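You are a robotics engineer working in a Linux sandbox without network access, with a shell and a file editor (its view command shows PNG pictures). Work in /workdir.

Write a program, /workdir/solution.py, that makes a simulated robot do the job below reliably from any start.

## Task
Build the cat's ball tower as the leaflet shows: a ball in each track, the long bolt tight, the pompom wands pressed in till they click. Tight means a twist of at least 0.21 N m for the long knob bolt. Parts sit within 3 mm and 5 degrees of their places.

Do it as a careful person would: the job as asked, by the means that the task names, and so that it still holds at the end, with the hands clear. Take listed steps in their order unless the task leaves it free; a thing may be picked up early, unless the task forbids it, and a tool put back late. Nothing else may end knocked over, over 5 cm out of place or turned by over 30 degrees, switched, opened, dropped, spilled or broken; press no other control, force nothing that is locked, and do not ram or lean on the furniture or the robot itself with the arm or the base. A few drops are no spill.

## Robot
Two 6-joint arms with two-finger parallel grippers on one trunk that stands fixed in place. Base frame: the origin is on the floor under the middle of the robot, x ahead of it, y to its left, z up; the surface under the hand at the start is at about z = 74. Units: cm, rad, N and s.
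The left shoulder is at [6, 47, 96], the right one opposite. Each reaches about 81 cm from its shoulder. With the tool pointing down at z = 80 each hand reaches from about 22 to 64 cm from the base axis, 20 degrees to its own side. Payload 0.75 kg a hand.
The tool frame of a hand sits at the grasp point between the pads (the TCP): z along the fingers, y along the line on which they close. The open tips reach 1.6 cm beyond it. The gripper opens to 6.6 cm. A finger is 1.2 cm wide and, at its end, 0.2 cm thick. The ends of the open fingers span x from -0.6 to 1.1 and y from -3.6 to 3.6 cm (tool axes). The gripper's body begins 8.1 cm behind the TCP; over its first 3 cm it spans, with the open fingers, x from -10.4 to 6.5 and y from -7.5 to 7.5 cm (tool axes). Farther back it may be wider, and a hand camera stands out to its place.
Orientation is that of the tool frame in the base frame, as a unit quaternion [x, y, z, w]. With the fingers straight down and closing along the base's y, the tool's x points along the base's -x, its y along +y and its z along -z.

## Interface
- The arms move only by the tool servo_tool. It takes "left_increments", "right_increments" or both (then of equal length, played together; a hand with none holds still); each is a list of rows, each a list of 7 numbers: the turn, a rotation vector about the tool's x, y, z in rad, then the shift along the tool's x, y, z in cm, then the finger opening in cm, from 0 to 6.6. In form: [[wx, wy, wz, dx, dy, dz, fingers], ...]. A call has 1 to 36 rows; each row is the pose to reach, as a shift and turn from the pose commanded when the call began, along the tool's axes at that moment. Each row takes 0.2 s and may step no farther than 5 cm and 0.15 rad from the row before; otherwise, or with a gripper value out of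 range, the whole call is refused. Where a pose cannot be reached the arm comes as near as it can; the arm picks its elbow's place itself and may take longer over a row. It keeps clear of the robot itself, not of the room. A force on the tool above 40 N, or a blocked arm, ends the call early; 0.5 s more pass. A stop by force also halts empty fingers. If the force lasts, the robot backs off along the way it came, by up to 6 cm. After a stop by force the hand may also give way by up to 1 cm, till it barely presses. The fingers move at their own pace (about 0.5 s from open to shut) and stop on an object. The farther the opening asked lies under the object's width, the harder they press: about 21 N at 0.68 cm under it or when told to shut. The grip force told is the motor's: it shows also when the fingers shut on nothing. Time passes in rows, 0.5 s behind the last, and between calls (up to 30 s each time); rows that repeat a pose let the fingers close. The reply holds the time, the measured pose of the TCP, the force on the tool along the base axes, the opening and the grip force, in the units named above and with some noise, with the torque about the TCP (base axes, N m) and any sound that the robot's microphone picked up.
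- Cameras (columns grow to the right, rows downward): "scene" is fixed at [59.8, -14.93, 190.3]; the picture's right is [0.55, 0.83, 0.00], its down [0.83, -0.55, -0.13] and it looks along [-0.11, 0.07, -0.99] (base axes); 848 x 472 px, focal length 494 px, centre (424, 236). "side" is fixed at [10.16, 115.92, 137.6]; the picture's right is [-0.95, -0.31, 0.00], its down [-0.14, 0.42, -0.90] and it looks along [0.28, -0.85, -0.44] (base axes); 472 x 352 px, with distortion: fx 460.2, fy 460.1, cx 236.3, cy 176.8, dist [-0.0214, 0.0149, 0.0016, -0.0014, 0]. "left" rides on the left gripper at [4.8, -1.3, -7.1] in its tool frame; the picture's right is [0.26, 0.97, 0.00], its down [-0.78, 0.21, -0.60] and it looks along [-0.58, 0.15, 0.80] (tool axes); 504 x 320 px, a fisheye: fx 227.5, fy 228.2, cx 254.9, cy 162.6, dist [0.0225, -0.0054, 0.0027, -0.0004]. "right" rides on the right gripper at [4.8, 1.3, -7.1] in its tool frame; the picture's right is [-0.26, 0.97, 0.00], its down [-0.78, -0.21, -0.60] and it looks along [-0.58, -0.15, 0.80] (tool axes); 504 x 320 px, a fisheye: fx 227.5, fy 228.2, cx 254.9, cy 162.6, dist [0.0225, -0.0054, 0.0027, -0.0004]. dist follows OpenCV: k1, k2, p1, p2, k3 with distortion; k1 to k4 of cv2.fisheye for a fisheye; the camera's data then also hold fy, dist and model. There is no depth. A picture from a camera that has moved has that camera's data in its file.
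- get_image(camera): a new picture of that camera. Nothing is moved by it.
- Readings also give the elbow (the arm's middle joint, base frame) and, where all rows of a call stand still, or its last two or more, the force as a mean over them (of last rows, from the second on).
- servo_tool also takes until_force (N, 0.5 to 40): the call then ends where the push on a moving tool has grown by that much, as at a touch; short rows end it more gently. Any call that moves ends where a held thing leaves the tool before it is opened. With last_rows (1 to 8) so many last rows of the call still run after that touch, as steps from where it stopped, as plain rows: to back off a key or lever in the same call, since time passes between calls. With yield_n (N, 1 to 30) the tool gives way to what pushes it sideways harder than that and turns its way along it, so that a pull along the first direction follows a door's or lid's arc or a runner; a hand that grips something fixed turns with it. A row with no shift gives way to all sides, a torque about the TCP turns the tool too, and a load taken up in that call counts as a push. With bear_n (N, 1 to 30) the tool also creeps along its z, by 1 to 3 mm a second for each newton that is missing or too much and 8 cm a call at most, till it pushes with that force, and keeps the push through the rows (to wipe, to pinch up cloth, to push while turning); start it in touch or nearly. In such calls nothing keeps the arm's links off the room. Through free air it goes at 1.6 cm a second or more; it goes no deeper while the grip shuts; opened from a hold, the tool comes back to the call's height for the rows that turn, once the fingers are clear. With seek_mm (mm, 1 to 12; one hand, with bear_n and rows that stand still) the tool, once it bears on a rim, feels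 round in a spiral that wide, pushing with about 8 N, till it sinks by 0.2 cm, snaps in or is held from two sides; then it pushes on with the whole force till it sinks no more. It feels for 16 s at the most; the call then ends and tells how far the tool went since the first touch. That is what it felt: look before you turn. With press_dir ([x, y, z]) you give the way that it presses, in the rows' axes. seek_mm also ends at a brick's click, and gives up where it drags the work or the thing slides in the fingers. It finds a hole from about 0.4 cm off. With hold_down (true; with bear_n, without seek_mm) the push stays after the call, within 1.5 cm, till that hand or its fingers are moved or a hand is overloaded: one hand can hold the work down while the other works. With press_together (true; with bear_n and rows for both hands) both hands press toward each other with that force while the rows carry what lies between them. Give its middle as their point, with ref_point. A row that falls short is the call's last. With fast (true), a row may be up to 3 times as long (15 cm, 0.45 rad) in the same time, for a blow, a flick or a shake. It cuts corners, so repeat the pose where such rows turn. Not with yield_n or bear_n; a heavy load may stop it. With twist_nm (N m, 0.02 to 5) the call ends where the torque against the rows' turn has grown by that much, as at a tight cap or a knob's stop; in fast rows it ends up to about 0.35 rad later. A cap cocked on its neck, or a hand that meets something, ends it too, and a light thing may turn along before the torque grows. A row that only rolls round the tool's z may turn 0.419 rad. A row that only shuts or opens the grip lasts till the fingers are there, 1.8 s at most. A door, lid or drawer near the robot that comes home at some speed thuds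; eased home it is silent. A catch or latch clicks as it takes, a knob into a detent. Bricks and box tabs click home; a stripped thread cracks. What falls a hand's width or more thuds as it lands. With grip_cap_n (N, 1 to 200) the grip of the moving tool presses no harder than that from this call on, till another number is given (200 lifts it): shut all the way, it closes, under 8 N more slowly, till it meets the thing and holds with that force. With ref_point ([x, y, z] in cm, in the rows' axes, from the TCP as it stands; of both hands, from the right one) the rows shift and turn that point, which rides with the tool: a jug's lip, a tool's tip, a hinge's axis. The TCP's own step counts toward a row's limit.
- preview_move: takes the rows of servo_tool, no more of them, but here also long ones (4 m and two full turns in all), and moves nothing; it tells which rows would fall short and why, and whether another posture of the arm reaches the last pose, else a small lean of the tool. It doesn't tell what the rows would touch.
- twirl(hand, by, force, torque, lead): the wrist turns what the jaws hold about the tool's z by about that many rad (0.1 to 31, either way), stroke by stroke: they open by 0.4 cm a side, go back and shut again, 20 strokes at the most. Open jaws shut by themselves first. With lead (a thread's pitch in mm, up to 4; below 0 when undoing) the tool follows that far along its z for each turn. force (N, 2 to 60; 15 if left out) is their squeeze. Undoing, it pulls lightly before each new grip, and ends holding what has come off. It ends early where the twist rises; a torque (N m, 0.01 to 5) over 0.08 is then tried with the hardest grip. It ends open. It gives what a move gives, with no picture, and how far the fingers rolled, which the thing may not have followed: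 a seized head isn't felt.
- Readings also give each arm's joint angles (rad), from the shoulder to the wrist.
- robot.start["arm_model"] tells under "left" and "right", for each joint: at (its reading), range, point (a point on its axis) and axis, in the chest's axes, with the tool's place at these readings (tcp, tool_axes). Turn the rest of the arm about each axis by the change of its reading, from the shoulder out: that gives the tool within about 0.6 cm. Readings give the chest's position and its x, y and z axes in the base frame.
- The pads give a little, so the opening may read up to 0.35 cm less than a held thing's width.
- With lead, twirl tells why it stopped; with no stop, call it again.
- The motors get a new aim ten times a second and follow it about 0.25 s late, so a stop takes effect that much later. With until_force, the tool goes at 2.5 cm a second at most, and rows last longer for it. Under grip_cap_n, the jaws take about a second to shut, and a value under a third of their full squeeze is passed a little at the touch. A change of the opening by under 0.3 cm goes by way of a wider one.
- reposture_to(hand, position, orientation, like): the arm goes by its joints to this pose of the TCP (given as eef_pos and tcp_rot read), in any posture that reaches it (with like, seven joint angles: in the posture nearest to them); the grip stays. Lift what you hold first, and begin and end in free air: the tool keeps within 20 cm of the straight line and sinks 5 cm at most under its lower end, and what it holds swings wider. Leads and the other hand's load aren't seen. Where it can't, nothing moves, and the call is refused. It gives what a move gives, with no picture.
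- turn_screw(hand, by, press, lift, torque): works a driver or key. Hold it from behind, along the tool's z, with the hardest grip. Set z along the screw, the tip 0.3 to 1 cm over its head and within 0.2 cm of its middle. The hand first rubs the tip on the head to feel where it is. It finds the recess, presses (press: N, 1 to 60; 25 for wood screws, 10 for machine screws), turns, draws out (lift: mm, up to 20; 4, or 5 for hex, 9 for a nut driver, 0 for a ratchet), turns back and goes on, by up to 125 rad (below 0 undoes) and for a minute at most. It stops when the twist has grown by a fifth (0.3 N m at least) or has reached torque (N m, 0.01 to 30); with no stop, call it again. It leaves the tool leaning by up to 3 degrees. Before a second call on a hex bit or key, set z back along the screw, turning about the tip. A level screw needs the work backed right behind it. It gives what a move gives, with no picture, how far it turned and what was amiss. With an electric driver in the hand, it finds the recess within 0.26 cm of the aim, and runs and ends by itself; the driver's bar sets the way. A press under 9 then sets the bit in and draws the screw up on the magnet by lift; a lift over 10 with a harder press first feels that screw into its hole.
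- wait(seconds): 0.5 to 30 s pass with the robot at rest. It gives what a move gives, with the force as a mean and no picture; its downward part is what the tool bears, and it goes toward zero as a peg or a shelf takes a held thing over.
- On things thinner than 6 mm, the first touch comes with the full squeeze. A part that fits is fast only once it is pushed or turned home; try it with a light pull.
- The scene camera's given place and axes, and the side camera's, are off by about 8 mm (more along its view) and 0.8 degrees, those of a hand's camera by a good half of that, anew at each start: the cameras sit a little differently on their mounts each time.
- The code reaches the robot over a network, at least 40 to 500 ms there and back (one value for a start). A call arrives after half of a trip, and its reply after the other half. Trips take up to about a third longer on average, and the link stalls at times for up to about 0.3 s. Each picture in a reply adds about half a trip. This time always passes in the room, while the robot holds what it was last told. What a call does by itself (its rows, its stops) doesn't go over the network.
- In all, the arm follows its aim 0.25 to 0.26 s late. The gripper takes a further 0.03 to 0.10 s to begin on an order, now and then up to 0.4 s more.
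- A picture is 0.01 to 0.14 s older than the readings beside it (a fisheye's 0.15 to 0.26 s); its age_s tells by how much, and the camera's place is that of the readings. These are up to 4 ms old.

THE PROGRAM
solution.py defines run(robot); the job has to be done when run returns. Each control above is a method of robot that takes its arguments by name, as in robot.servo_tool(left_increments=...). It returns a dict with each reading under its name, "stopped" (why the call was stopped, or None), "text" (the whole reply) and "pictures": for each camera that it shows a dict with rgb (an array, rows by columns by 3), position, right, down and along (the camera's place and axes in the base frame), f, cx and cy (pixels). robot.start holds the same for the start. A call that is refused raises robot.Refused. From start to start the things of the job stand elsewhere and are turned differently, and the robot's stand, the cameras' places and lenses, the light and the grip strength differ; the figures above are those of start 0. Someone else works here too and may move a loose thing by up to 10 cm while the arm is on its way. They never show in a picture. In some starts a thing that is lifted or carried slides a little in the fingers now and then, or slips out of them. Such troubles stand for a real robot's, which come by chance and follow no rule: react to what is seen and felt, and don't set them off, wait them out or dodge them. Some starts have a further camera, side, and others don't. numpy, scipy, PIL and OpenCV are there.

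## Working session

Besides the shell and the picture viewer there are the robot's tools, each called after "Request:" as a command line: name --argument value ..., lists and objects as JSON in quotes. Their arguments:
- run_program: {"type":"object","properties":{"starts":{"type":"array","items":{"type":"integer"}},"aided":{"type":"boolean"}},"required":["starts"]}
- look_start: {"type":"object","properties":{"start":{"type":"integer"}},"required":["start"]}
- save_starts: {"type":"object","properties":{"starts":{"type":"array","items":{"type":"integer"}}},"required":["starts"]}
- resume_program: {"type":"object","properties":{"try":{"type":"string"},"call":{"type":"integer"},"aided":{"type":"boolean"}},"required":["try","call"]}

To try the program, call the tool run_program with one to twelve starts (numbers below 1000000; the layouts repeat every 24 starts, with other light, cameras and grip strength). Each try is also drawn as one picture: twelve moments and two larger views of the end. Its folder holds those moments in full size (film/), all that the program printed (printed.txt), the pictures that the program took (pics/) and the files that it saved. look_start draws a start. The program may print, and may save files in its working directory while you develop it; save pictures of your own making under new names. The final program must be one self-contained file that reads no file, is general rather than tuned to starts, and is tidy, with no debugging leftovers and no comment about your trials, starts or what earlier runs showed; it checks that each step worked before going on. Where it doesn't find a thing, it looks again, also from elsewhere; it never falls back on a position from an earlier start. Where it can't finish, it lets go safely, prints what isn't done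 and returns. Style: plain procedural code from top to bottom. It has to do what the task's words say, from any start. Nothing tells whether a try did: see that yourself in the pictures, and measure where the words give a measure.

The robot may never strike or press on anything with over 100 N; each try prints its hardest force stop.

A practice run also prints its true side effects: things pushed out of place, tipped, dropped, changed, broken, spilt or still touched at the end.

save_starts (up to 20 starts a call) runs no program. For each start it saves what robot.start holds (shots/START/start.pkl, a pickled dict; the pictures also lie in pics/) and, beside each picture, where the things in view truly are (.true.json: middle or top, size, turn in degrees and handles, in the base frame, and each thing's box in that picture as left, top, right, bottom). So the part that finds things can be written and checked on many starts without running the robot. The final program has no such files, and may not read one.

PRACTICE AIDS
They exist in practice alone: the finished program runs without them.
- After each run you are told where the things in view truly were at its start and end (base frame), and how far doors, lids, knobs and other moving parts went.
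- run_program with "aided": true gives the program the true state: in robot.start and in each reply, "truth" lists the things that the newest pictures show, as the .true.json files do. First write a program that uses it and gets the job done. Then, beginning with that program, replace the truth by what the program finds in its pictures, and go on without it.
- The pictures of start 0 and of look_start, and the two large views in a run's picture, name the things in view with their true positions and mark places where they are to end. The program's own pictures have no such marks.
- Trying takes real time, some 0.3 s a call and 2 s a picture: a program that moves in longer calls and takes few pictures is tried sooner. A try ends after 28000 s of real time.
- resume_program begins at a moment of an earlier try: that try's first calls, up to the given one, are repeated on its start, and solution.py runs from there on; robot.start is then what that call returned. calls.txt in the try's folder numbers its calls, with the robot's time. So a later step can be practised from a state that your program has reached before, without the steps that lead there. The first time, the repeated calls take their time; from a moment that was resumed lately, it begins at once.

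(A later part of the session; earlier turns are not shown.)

```bash
cd /workdir && cat src/d_find.py src/e_plan.py src/f_map.py
```

```text
# ---------------------------------------------------------------- finding things

# What stands out on each thing: its cue, its radius, its place on the thing's axis and how much it has to stand out.
MARKS = {"ball": ("red", BALL, 0, 0.25), "wand": ("pink", POMPOM, POMPOM_HEIGHT, 0.35), "bolt": ("dark", 1.2, 0, 0.25),
         "post": ("white", 1.0, 0, 0.2)}
LYING = {"post": (0.8, 0.0), "wand": (1.25, 4 * DEG), "bolt": (1.5, 4 * DEG)}


def top_view(cam, image, area, z, step):
    """A picture laid out on a level plane, and where each of its pixels lies."""
    x, y = np.meshgrid(np.arange(area[0], area[1], step), np.arange(area[2], area[3], step), indexing="ij")
    points = np.stack([x, y, np.full_like(x, z)], -1)
    return sample(image, project(cam, points)), points


def around(centre, reach):
    return np.array([centre[0] - reach, centre[0] + reach, centre[1] - reach, centre[1] + reach])


def inside(area, point):
    return area[0] <= point[0] <= area[1] and area[2] <= point[1] <= area[3]


def peaks(cam, kind, area, z):
    """The places at this height where a patch of the size of a thing's mark stands out, the clearest first."""
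    name, radius, _, least = MARKS[kind]
    padded = area + 2 * radius * np.array([-1, 1, -1, 1])
    view, points = top_view(cam, np.dstack([cue(cam, name) * cam["free"], cam["free"]]), padded, z, radius / 4)
    near, far = (cv2.GaussianBlur(view, (0, 0), sigma) for sigma in (2.0, 5.0))
    contrast = (near[..., 0] - near[..., 1] * far[..., 0] / (far[..., 1] + 1e-6)) / np.maximum(near[..., 1], 0.8)
    top = (contrast > least) & (contrast == ndimage.maximum_filter(contrast, 7))
    return [point for point in points[top][np.argsort(-contrast[top])] if inside(area, point)]


def resting_poses(cam, kind, pixel, ground):
    """The ways in which a thing may rest with its mark on this pixel: one list standing and one lying."""
    mark = MARKS[kind][2] * UP
    ways = []
    if kind != "bolt":
        ways.append([pose(at_height(cam, pixel, ground - SHAPES[kind][0][1] + mark[2]) - mark)])
    if kind in LYING:
        height, slope = LYING[kind]
        point = at_height(cam, pixel, ground + height)
        turns = [rot_z(heading) @ rot_y(slope - np.pi / 2) for heading in streaks(cam, kind, point)]
        ways.append([pose(point - R @ mark, R) for R in turns])
    return ways


def streaks(cam, kind, point):
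    """The two headings along which a lying thing most likely stretches from its mark."""
    name, width, along = {"post": ("white", 1.3, np.linspace(-1.8, 1.8, 7)), "wand": ("white", 1.3, np.linspace(4.8, 7.4, 7)),
                          "bolt": ("steel", 0.75, np.linspace(2, 17, 31))}[kind]
    headings = np.arange(0, 360, 1.5) * DEG
    line = point + (level(headings) - LYING[kind][1] * UP)[:, None] * along[:, None]
    pixels = project(cam, line + width / 3 * np.arange(-5, 6)[:, None, None, None] * level(headings + np.pi / 2)[:, None])
    values, free = sample(cue(cam, name), pixels), sample(cam["free"], pixels).min(0) > 0.99
    ridge = (np.clip(values[3:8] - np.maximum(values[:5], values[6:]), -0.5, 1.2) * free).mean(2).max(0)
    ridge[ridge < ndimage.maximum_filter1d(ridge, 21, mode="wrap")] = -1
    return headings[np.argsort(-ridge)[:1 if kind == "post" else 2]]


def size_up(cam, kind, pixel, ground):
    """The best resting pose for a thing whose mark shows at this pixel, and how well it fits."""
    def model(eye):
        return outline(kind, eye)

    best = (-1.0, None)
    for poses in resting_poses(cam, kind, pixel, ground):
        for rough in poses:
            tilt = 0.02 if rough[2, 2] < 0.5 else 0.01
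            T, quality = fit(cam, search(cam, rough, model, 0.8, 0.2), model, [2, 2, 0.4, tilt, tilt, 0.2],
                                rough, (4, 2), 0)
            best = max(best, ((quality + match(cam, T, model, np.zeros((1, 3)), 0.3)[0]) / 2, T), key=lambda b: b[0])
    return best


def spot_disc(cam, kind, area, z):
    def rings(eye):
        return outline(kind, eye)

    places = top_view(cam, cam["free"], area, z, 0.9)[1].reshape(-1, 3)
    middle = places.mean(0)
    rough = pose(places[match(cam, pose(middle), lambda eye: rings(eye)[:2], places - middle, 0.8).argmax()])
    T, quality = fit(cam, search(cam, rough, rings, 1.5, 0.3), rings, [3, 3, 0.4, 0.02, 0.02, 0.1], None, (6, 4, 2), 0)
    return [((quality + match(cam, T, rings, np.zeros((1, 3)), 0.3)[0]) / 2, turn_to_holes(cam, T, kind)[0])]


def spot(cam, kind, area, ground=GROUND):
    """All that looks like this kind of thing in a picture: pairs of score and pose, the best first."""
    if kind in DISCS:
        return spot_disc(cam, kind, area, ground - SHAPES[kind][0][1])
    places = peaks(cam, kind, area, ground + (1.5 if kind == "bolt" else MARKS[kind][2] - SHAPES[kind][0][1]))
    seen = [size_up(cam, kind, project(cam, place), ground) for place in places[:25]]
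    found = []
    for score, T in sorted(seen, key=lambda pair: -pair[0]):
        if score > 0.15 and all(length(T[:3, 3] - known[:3, 3]) > 1.6 for _, known in found):
            found.append((score, T))
    return found


def spot_bores(cam, area, z):
    """Dark bores in pale wood, as on top of the tray's holders, taken to lie at this height."""
    view, points = top_view(cam, np.dstack([cam["rgb"], cam["free"]]), area, z, 0.15)
    r, g, b, free = np.moveaxis(view, -1, 0)
    bright = np.log(r + g + b + 25)
    wood = np.where((free > 0.99) & (g > 0.68 * r) & (g < r) & (b > 0.35 * r) & (b < 0.9 * r), bright, 0)
    ring = np.abs(np.hypot(*np.indices((9, 9)) - 4) - 4) < 0.5
    depth = (ndimage.percentile_filter(wood, 15, footprint=ring) - bright) * (free > 0.99)
    top = (depth > 0.15) & (depth == ndimage.maximum_filter(depth, 9))
    return list(zip(points[top], depth[top]))


def spot_leaflet(cam, base):
    """The leaflet's foot: the near side of the large white sheet beyond the base."""
    view, points = top_view(cam, cam["rgb"], around(base + [24, 0, 0], 12) + [0, 0, -20, 20], TABLE, 0.5)
    paper = (view.min(2) > 0.7 * view.max(2)) & (view.min(2) > 70)
    labels, count = ndimage.label(ndimage.binary_opening(ndimage.binary_closing(paper), iterations=2))
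    if not count:
        return None
    sheet = points[np.isin(labels, np.flatnonzero(np.bincount(labels.ravel())[1:] > 80) + 1)]
    return np.array([np.percentile(sheet[:, 0], 2), np.median(sheet[:, 1]), TABLE]) if len(sheet) else None


# ---------------------------------------------------------------- keeping clear of things
# A thing is a dict of kind, pose T and state: loose, held, built, fixed, or doubtful for a holder of unknown height.

WORLD = {"things": [], "shift": np.zeros(3), "failures": [], "free places": []}
DICE = np.random.default_rng(0)


def things(state, kind=None):
    return [thing for thing in WORLD["things"] if thing["state"] == state and kind in (None, thing["kind"])]


def solids(kind):
    """A thing as hollow cylinders: inner radius, outer radius, bottom, top."""
    if kind in HUB:
        radius, bottom, top = SHAPES[kind][0]
        return [(-9, HUB[kind], bottom, top), (-9, radius, bottom, -GROOVE), (radius - RIM, radius, bottom, top)]
    return [(-9, *cylinder) for cylinder in SHAPES[kind]]


def distance_to(kind, T, spheres):
    local = apply(inverse(T), spheres[..., :3])
    r, z = np.hypot(local[..., 0], local[..., 1]), local[..., 2]
    least = np.inf
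    for inner, outer, bottom, top in solids(kind):
        across, along = np.maximum(inner - r, r - outer), np.maximum(bottom - z, z - top)
        gap = np.hypot(np.maximum(across, 0), np.maximum(along, 0)) + np.minimum(np.maximum(across, along), 0)
        least = np.minimum(least, (gap - spheres[..., 3]).min(-1))
    return least


def between(a, b):
    """The least gap between each set of spheres in a and the spheres b."""
    gaps = cdist(a[..., :3].reshape(-1, 3), b[:, :3]) - b[:, 3]
    return (gaps.min(1).reshape(a.shape[:-1]) - a[..., 3]).min(-1)


def part_spheres(kind):
    if kind in DISCS:
        radius, bottom, _ = SHAPES[kind][0]
        centres = np.vstack([circle(bottom / 2 * UP, r, int(3 * r), "", 0)[0] for r in (radius - 1, radius - 4.5)])
        return np.c_[centres, np.full(len(centres), 1.1)]
    return np.array([(0, 0, z, radius) for radius, bottom, top in SHAPES[kind]
                     for z in np.linspace(bottom + radius, top - radius, 2 + int(top - bottom))])


def room_for(hand, tools, gap, skip=None, load=None, partner=False):
    """How far the arm stays from the table, the things and the other arm, for each of these tool poses."""
    body = hand_spheres(gap)
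    body[:, 3] += 0.7 * (body[:, 3] > 0)
    if load is not None:
        body = np.vstack([body, placed(load["grip"], part_spheres(load["kind"]))])
    spheres = np.concatenate([placed(tools, body), link_spheres(hand, tools)], -2)
    solid = spheres[0, :, 3] > 0
    room = (spheres[..., 2] - spheres[..., 3] - np.where(solid, BOARD, TABLE - 2)).min(-1)
    low, high = spheres[..., :3].min((0, 1)), spheres[..., :3].max((0, 1))
    for thing in WORLD["things"]:
        centre, size = thing["T"][:3, 3], np.abs(SHAPES[thing["kind"]]).max()
        if thing is not skip and thing["state"] != "held" and length(centre - np.clip(centre, low, high)) < size + 7:
            gap = distance_to(thing["kind"], thing["T"], spheres)
            room = np.minimum(room, np.maximum(gap - 0.3, 0.2 + 0.03 * gap) if thing["state"] == "doubtful" else gap)
    far = ARMS[other(hand)]
    others = [placed(far["tool"], PALM), link_spheres(other(hand), far["tool"])]
    if not partner:
        others.append(placed(far["tool"], hand_spheres(far["gap"])[::4] + [0, 0, 0, 1]))
        if far["load"]:
            others.append(placed(far["tool"] @ far["load"]["grip"], part_spheres(far["load"]["kind"])))
    return np.minimum(room, between(spheres[:, solid | (np.arange(len(solid)) % 4 == 0)], np.vstack(others)) - 1)


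def effort(hand, tools, gap, backs=(), rises=(), **options):
    """A cost for each tool pose, with the ways drawn back and raised from it; infinite where the arm cannot go."""
    flat = tools.reshape(-1, 4, 4)
    stations = np.array([flat] + [drawn_back(flat, back) for back in backs] + [pose(rise * UP) @ flat for rise in rises])
    margin = slack(hand, stations).min(0)
    cost = np.where(margin > 0.04, 60 * np.maximum(0.42 - margin, 0) ** 2, np.inf)
    room = np.full(len(flat), 3.0)
    for poses in stations:
        alive = np.isfinite(cost) & (room > 0.1)
        if alive.any():
            room[alive] = np.minimum(room[alive], room_for(hand, poses[alive], gap, **options))
    cost += np.where(room > 0.1, 1.2 / np.maximum(room, 0.1) - 0.4, np.inf)
    return (cost + 0.15 * (joints(hand, flat)[:, [3, 5]] ** 2).sum(1)).reshape(tools.shape[:-2])


def route(hand, goal, **options):
    """A joint path to the goal, over the lowest height that keeps clear."""
    arm = ARMS[hand]
    best = (np.inf, None)
    for height in (0, 84, 89, 94, 100, 106, 112, 119):
        up, down = (joints(hand, line(T, shifted(T, max(height - T[2, 3], 0) * UP), 10)) for T in (arm["tool"], goal))
        path = np.vstack([up, np.linspace(up[-1], down[-1], 30), down[::-1]])
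        path = np.clip(ndimage.uniform_filter1d(np.pad(path, ((2, 2), (0, 0)), "edge"), 5, 0, mode="nearest"), LOWEST, HIGHEST)
        tools = np.array([tool_pose(hand, q) for q in path])
        room = room_for(hand, tools, max(arm["gap"], arm["opening"]), load=arm["load"], **options)
        ends = [room[k] + 0.25 * length(tools[:, :3, 3] - tools[k, :3, 3]) - 0.4 for k in (0, -1)]
        lack = (np.minimum(np.min(ends, 0), 3.0) - room).max()
        if lack < best[0] - 0.1:
            best = (lack, path)
        if lack <= 0:
            break
    note("route", hand, height, best[0])  # dev
    return best[1]


def travel(robot, hand, goal, **options):
    follow(robot, hand, paced(hand, route(hand, goal, **options), 3.2 if ARMS[hand]["load"] else 4.4))


def park(robot, hand):
    """Folds the arm back over the robot's own bench; with a part in it the hand stays over the table, beside the tower."""
    side, shoulder = 1 if hand == "right" else -1, ARMS[hand]["shoulder"]
    goal = pose(shoulder + [3, 23 * side, 10], aim(82 * DEG * side))
    if ARMS[hand]["load"]:
        point = np.array([*WORLD["middle"][:2], 99]) - [7, 30 * side, 0]
        goal = pose(point, aim(bearing(point - shoulder), 15 * DEG))
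    if length(ARMS[hand]["tool"][:3, 3] - goal[:3, 3]) > 3:
        travel(robot, hand, goal)


# ---------------------------------------------------------------- ways to hold a part

HEADINGS = np.arange(36) * 10 * DEG
TURNS = np.array([pose(R=rot_z(heading)) for heading in HEADINGS])
FLIP = pose(R=rot_x(np.pi))
HAND_OVER = 5.0


def styles(kind):
    """Ways to hold a part: upside down or not, the pinched point, the lean in degrees, and a cost to fit it so."""
    if kind in HUB:
        return [(0, (0, side * (SHAPES[kind][0][0] - RIM / 2), -0.85), lean, (lean / 22) ** 2)
                for side in (-1, 1) for lean in (-12, 0, 12, 22, 32, 40)]
    if kind == "roof":
        return [(0, (0, 0, 0.8), lean, (lean / 30) ** 2) for lean in (0, 10, 20, 28, 35, 42)]
    if kind == "ball":
        return [(flip, (0, 0, 0), lean, 0) for flip in (0, 1) for lean in (0, 15, 28, 40)]
    if kind == "bolt":
        return [(0, (0, 0, -down), lean, (down / 5) ** 2 + abs(lean - 80) / 40)
                for down in (3.0, 4.5, 6.0, 8.0, 10.5) for lean in (55, 68, 80, 92, 104, 116)]
    across = (60, 75, 90, 105, 120, -60, -75, -90, -105, -120)
    if kind == "wand":
        return ([(0, (0, 0, 0.55), lean, ((lean - 33) / 10) ** 2) for lean in (30, 38, 46)]
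                + [(0, (0, 0, -0.75), lean, np.inf) for lean in across + (150, -150, 180)])
    return ([(flip, (0, 0, 0.9), lean, ((lean - 20) / 15) ** 2) for flip in (0, 1) for lean in (8, 20, 30, 38, 45)]
            + [(flip, (0, 0, 0.9), lean, np.inf) for flip in (0, 1) for lean in across])


def grasps(kind):
    """Tool poses in the part's frame, by style and heading."""
    return np.array([(FLIP if flip else np.eye(4)) @ TURNS @ pinching(point, aim(0, lean * DEG))
                     for flip, point, lean, _ in styles(kind)])


def placings(kind, place, grip):
    """All poses in the tower's frame in which a part is in its place."""
    if kind == "ball":
        turns = np.array([pose(R=aim(heading, lean * DEG) @ grip[:3, :3]) for heading in HEADINGS[::2] for lean in (10, 25, 40)])
        return np.vstack([pose(turn[:3, :3] @ place[:3, 3]) @ turns for turn in TURNS[::3]])
    return place @ (TURNS[::12] if kind in DISCS else TURNS)


def placing_effort(hand, kind, poses, grasp):
    tools = WORLD["tower"] @ poses @ grasp
    if kind == "bolt":
        tools = pose((1.0 - apply(grasp, PINCH)[2]) * UP) @ tools
        return effort(hand, tools, 1.5, backs=(3,), rises=np.linspace(0, 18, 5)[1:] + (0, 0, 0, apply(grasp, PINCH)[2]))
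    cost = effort(hand, tools, WIDTHS[kind] + 0.9, backs=(3,), rises=(5,))
    return cost + 8 * (1 + tools[..., 2, 2]) if kind == "ball" else cost


def fitting_costs(kind, place):
    """For each hand and grasp, the cost of fitting the part with it."""
    table, costs = grasps(kind), {}
    for hand in HANDS:
        costs[hand], known = np.full(table.shape[:2], np.inf), {}
        for k, (_, point, lean, cost) in enumerate(styles(kind)):
            if kind in DISCS:
                costs[hand][k] = cost + np.tile(placing_effort(hand, kind, place, table[k]).reshape(3, 12).min(0), 3)
            elif np.isfinite(cost):
                key, grasp = (point, lean * (kind != "ball")), pinching(point, aim(0, lean * DEG))
                if key not in known:
                    known[key] = placing_effort(hand, kind, placings(kind, place, inverse(grasp)), grasp).min()
                costs[hand][k] = cost + known[key]
    return costs


def cost_to_go(costs, hand):
    return np.minimum(costs[hand], min(HAND_OVER + costs[other(hand)].min(), 2 * HAND_OVER + costs[hand].min()))


def best_grasp(hand, thing, costs, chance, near=None):
    """The cheapest way for this hand to take a loose thing: its cost and the tool's pose in the thing's frame."""
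    kind = thing["kind"]
    table = grasps(kind)
    tools = thing["T"] @ table
    usable = (tools[..., 2, 2] < -0.66) & (np.abs(tools[..., 2, 1]) < (0.5 if kind in DISCS else 0.2))
    cost = np.full(usable.shape, np.inf)
    if usable.any():
        cost[usable] = effort(hand, tools[usable], WIDTHS[kind] + 1.0, backs=(2, 5, 9), rises=(5,), skip=thing)
    cost += cost_to_go(costs, hand) + 5 * (1 + tools[..., 2, 2]) + 4 * np.abs(tools[..., 2, 1])
    cost += chance * DICE.random(cost.shape)
    if near is not None:
        cost += np.minimum(3 * np.abs(tools - near)[..., :3, :3].max((-1, -2)), 1)
    best = np.unravel_index(cost.argmin(), cost.shape)
    return cost[best], table[best]


def plan_meeting(giver, costs):
    """Where one hand holds a part out over the table, and the grasp with which the other takes it."""
    taker, thing = other(giver), ARMS[giver]["load"]
    kind, grip = thing["kind"], thing["grip"]
    table, cost = grasps(kind).reshape(-1, 4, 4), cost_to_go(costs, taker).ravel()
    holder = placed(inverse(grip), hand_spheres(ARMS[giver]["gap"]))
    apart = np.min([between(placed(table, hand_spheres(WIDTHS[kind] + wider)), holder) for wider in (0, 2)], 0)
    cost = np.where(apart > 0.6, cost + 2.5 / np.clip(apart, 0.6, 3), np.inf)
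    keep = np.isfinite(cost) & (cost < cost.min() + 4)
    table, cost = table[keep], cost[keep]

    count, tower = 1500, WORLD["tower"][:3, 3]
    near = tower[0] - (8 if kind in DISCS else 15)
    points = DICE.uniform([near, max(tower[1] + 14, -12), 83], [near + 14, 24, 99], (count, 3))
    if kind in DISCS:
        parts = np.array([pose(point, rot_z(DICE.uniform(0, 2 * np.pi))) for point in points])
    else:
        turns = DICE.uniform([-50, 20, -170], [50, 115, 170], (count, 3)) * DEG
        parts = np.array([pinching(point, aim(bearing(point - ARMS[giver]["shoulder"]) + a, b) @ rot_z(c)) @ grip
                          for point, (a, b, c) in zip(points, turns)])
    giving = effort(giver, parts @ inverse(grip), WIDTHS[kind] + 1.5, backs=(5,), load=thing, partner=True)
    giving += 0.12 * (points[:, 2] - 83)
    chosen = np.argsort(giving)[:300]
    tools = parts[chosen, None] @ table
    total = giving[chosen, None] + cost
    rough = total + 60 * np.maximum(0.42 - slack(taker, tools), 0) ** 2 + 0.15 * (joints(taker, tools)[..., [3, 5]] ** 2).sum(-1)
    rows, columns = np.unravel_index(np.argsort(rough, None)[:500], rough.shape)
    if not len(rows):
        raise Trouble("the part leaves no room for the other hand")
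    total = total[rows, columns] + effort(taker, tools[rows, columns], WIDTHS[kind] + 2.5, backs=(7,), partner=True)
    if not np.isfinite(total.min()):
        raise Trouble("the hands have no place to meet")
    best = total.argmin()
    note("meeting", total[best], parts[chosen[rows[best]]][:3, 3])  # dev
    return parts[chosen[rows[best]]] @ inverse(grip), table[columns[best]]


# ---------------------------------------------------------------- the map of the table

CONVINCING = {"base": 0.5, "wide": 0.45, "narrow": 0.6, "roof": 0.6, "ball": 0.68, "wand": 0.68, "bolt": 0.55, "post": 0.72}


def part_model(kind):
    return lambda eye: outline(kind, eye, range(3))


def tower_outline(eye):
    """The edges in sight of all that is built, in the base's frame."""
    built = [thing for thing in things("built") if thing["kind"] != "ball"]
    discs = [thing for thing in built if thing["kind"] in DISCS]
    edges = []
    for thing in built:
        kind, place = thing["kind"], thing["place"]
        if kind == "post" and place[2, 3] < discs[-1]["place"][2, 3]:
            continue
        own = outline(kind, apply(inverse(place), eye), range(3))
        for points, tangents, outward, name, reach in own[:1] if kind in DISCS and thing is not discs[-1] else own:
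            edge = apply(place, points), tangents @ place[:3, :3].T, outward @ place[:3, :3].T, name, reach
            edges.append((edge, thing))
    points = np.vstack([edge[0] for edge, _ in edges])
    hidden = np.zeros(len(points), bool)
    for thing in built:
        foreign = np.concatenate([np.full(len(edge[0]), owner is not thing) for edge, owner in edges])
        inward = inverse(thing["place"])
        for radius, bottom, top in SHAPES[thing["kind"]]:
            hidden |= foreign & pierces(apply(inward, eye), apply(inward, points), (radius + 0.08, bottom, top), 1.0)
    parts = np.split(hidden, np.cumsum([len(edge[0]) for edge, _ in edges])[:-1])
    return [only(edge, ~part) for (edge, _), part in zip(edges, parts) if edge[3] != "steel"]


def move_tower(T):
    WORLD["tower"] = pose([*T[:2, 3], TABLE - SHAPES["base"][0][1]], rot_z(bearing(T[:3, 0])))
    for thing in things("built"):
        thing["T"] = WORLD["tower"] @ thing["place"]


def add_to_tower(kind, place):
    WORLD["things"].append({"kind": kind, "state": "built", "place": place, "T": WORLD["tower"] @ place})


def shift_map(shift):
    """A close look corrects the whole map, and in part the scene camera's place."""
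    shift = np.array([*shift[:2], 0.0])
    WORLD["shift"] = np.clip(WORLD["shift"] + 0.5 * shift, -3.5, 3.5)
    WORLD["tower"] = shifted(WORLD["tower"], shift)
    for thing in WORLD["things"]:
        thing["T"] = shifted(thing["T"], shift)


def see_tower(cam, guess=None):
    """The tower's pose as this hand's camera sees it; without a guess it is sought round its place on the map."""
    spread = [2, 2, 2, 4 * DEG, 4 * DEG, 4 * DEG]
    T, quality = guess, 0.0
    if guess is not None:
        T, quality = fit(cam, guess, tower_outline, spread)
    if quality < 0.6:
        rough = search(cam, WORLD["tower"] if guess is None else guess, tower_outline, 3.5, 0.5, (-1.2, 0.0, 1.2))
        T, quality = max((T, quality), fit(cam, rough, tower_outline, spread, reaches=(14, 10, 6, 4, 2)), key=lambda pair: pair[1])
    keep_fit(cam, "tower", T, quality, WORLD["tower"] if guess is None else guess)  # dev
    if quality < 0.4:
        raise Trouble("the tower is not where it was")
    return T


def scene_view(robot, name="scene"):
    cam = camera(robot.get_image(camera=name)["pictures"][name])
    if name == "scene":
        cam["T"] = shifted(cam["T"], WORLD["shift"])
    for hand in HANDS:
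        cover_arm(cam, hand, 1.0)
    keep_look(cam, name)  # dev
    return cam


def top_disc():
    return [thing for thing in things("built") if thing["kind"] in DISCS][-1]


def over_tower(cam, point):
    eye = cam["T"][:3, 3]
    return any(pierces(apply(inverse(disc["T"]), eye), apply(inverse(disc["T"]), [point]), SHAPES[disc["kind"]][0])[0]
               for disc in things("built") if disc["kind"] in DISCS)


def loose_in(cam, kind, area):
    """Loose things of a kind in a picture, on the table or left on top of the tower, the likeliest first."""
    top = top_disc()
    found = [pair for pair in spot(cam, kind, area) if not over_tower(cam, pair[1][:3, 3])]
    if kind != "ball":
        reach = 4 if kind in DISCS else SHAPES[top["kind"]][0][0]
        ground = top["T"][2, 3] + (3.5 if kind in DISCS else -GROOVE / 2)
        found += [pair for pair in spot(cam, kind, around(top["T"][:3, 3], reach), ground) if over_tower(cam, pair[1][:3, 3])]
    found = [{"kind": kind, "state": "loose", "T": T, "score": score} for score, T in found]
    return sorted(found, key=lambda thing: 0.08 * failures_at(thing) - thing["score"])


def failures_at(thing):
    return sum(kind == thing["kind"] and length((place - thing["T"][:3, 3])[:2]) < 2 for kind, place in WORLD["failures"])


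def survey(robot):
    """With both arms out of the way, maps the tower and all loose parts anew."""
    for hand in HANDS:
        park(robot, hand)
    cam = scene_view(robot)
    for span, step in ((2.5, 0.4), (14, 0.7)):
        rough = search(cam, WORLD["tower"], tower_outline, span, step)
        T, quality = fit(cam, rough, tower_outline, [2, 2, 0.3, 0.01, 0.01, 0.1], reaches=(4, 3, 2))
        if quality > 0.6:
            move_tower(T)
            break
    keep_fit(cam, "tower", T, quality)  # dev
    WORLD["things"] = things("built")
    WORLD["view"] = dict(cam, free=cam["free"].copy())
    middle = WORLD["middle"] + WORLD["shift"]
    WORLD["area"] = area = np.array([middle[0] - 26, middle[0] + 19, middle[1] - 64, middle[1] + 58])
    foot = spot_leaflet(cam, middle)
    if foot is not None:
        WORLD["things"].append({"kind": "leaflet", "state": "fixed", "T": pose(foot, rot_y(-75 * DEG)) @ pose([8, 0, 0])})
    for thing in things("built"):
        if thing["kind"] not in DISCS + ("ball",):
            cover_part(cam, thing["kind"], thing["T"], 1)
    for kind, count in COUNTS.items():
        wanted = count - len(things("built", kind))
        for thing in loose_in(cam, kind, area)[:wanted] if wanted else []:
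            if thing["score"] > CONVINCING[kind]:
                WORLD["things"].append(thing)
                keep_fit(cam, kind, thing["T"], thing["score"], quiet=True)  # dev
                if kind not in DISCS:
                    cover_part(cam, kind, thing["T"], 0)
    near = things("loose", "bolt") + things("loose", "wand") + things("loose", "narrow")
    for point, depth in spot_bores(cam, area, BOARD - SHAPES["tube"][0][1]):
        gaps = [distance_to(thing["kind"], thing["T"], np.array([[*point[:2], BOARD + 1, 0]])) for thing in near]
        if depth > 0.22 and 0.3 < min(gaps, default=0) < 9:
            WORLD["things"].append({"kind": "tube", "state": "doubtful", "T": pose(point)})
    note("survey", {k: [round(t["score"], 2) for t in things("loose", k)] for k in COUNTS}, len(things("doubtful")))  # dev


def look_down(robot, hand, point, height):
    """A picture of a place from above, or None where this hand cannot take one."""
    toward = bearing(point - ARMS[hand]["shoulder"])
    tools = np.array([drawn_back(pinching(point, aim(toward + turn * DEG, lean * DEG)), height)
                      for lean in (5, 15, 25, 35, 45) for turn in (0, -30, 30)])
    cost = effort(hand, tools, 6.6) + 6 * (1 + tools[:, 2, 2])
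    if not np.isfinite(cost.min()):
        return None
    ARMS[hand]["opening"] = 6.6
    travel(robot, hand, tools[cost.argmin()])
    return look(robot, hand)


def nearest_hand(point):
    return min(HANDS, key=lambda hand: length(point - ARMS[hand]["shoulder"]))


def other_views(robot, area):
    """Pictures of the table from elsewhere: the side camera's if there is one, then the hands' all over it."""
    if "side" in robot.start["pictures"]:
        yield scene_view(robot, "side"), area
    for y in np.arange(area[2] + 14, area[3] - 8, 18):
        for x in (area[0] + 9, area[1] - 17):
            point = np.array([x, y, GROUND])
            hand = nearest_hand(point)
            park(robot, other(hand))
            cam = look_down(robot, hand, point, 20)
            if cam is not None:
                yield cam, np.clip(around(point, 18), area[[0, 0, 2, 2]], area[[1, 1, 3, 3]])


def hunt(robot, kind):
    """Looks from elsewhere for a part that the scene camera does not show clearly."""
    for thing in loose_in(WORLD["view"], kind, WORLD["area"])[:1]:
        if thing["score"] > 0.45 and not failures_at(thing):
            WORLD["things"].append(thing)
            return
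    for cam, area in other_views(robot, WORLD["area"]):
        for thing in things("built") + things("loose"):
            if thing["kind"] not in DISCS:
                cover_part(cam, thing["kind"], thing["T"], 8)
        for thing in loose_in(cam, kind, area)[:1]:
            if thing["score"] > CONVINCING[kind] - 0.1 and failures_at(thing) < 2:
                WORLD["things"].append(thing)
                return
    raise Trouble(f"no {kind} is to be seen")


def find_base(robot):
    """Starts the map with the base, whose holes are then measured from close by."""
    for hand in HANDS:
        park(robot, hand)
    area = np.array([25.0, 80.0, -60.0, 50.0])
    score, T = spot(scene_view(robot), "base", area, TABLE)[0]
    views = other_views(robot, area)
    while score < CONVINCING["base"]:
        cam, part = next(views, (None, None))
        if cam is None:
            raise Trouble("no base is to be seen")
        score, T = spot(cam, "base", part, TABLE)[0]
    WORLD.update(things=[], middle=T[:3, 3] - WORLD["shift"])
    move_tower(T)
    add_to_tower("base", np.eye(4))
    survey(robot)
    cam = look_down(robot, nearest_hand(T[:3, 3]), WORLD["tower"][:3, 3], 10)
    T, quality = fit_disc(cam, WORLD["tower"], "base", 4) if cam else (None, 0)
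    keep_fit(cam, "base", T, quality, WORLD["tower"])  # dev
    if quality < 0.5:
        raise Trouble("the base's holes are not to be seen")
    shift_map(T[:3, 3] - WORLD["tower"][:3, 3])
    move_tower(T)
```

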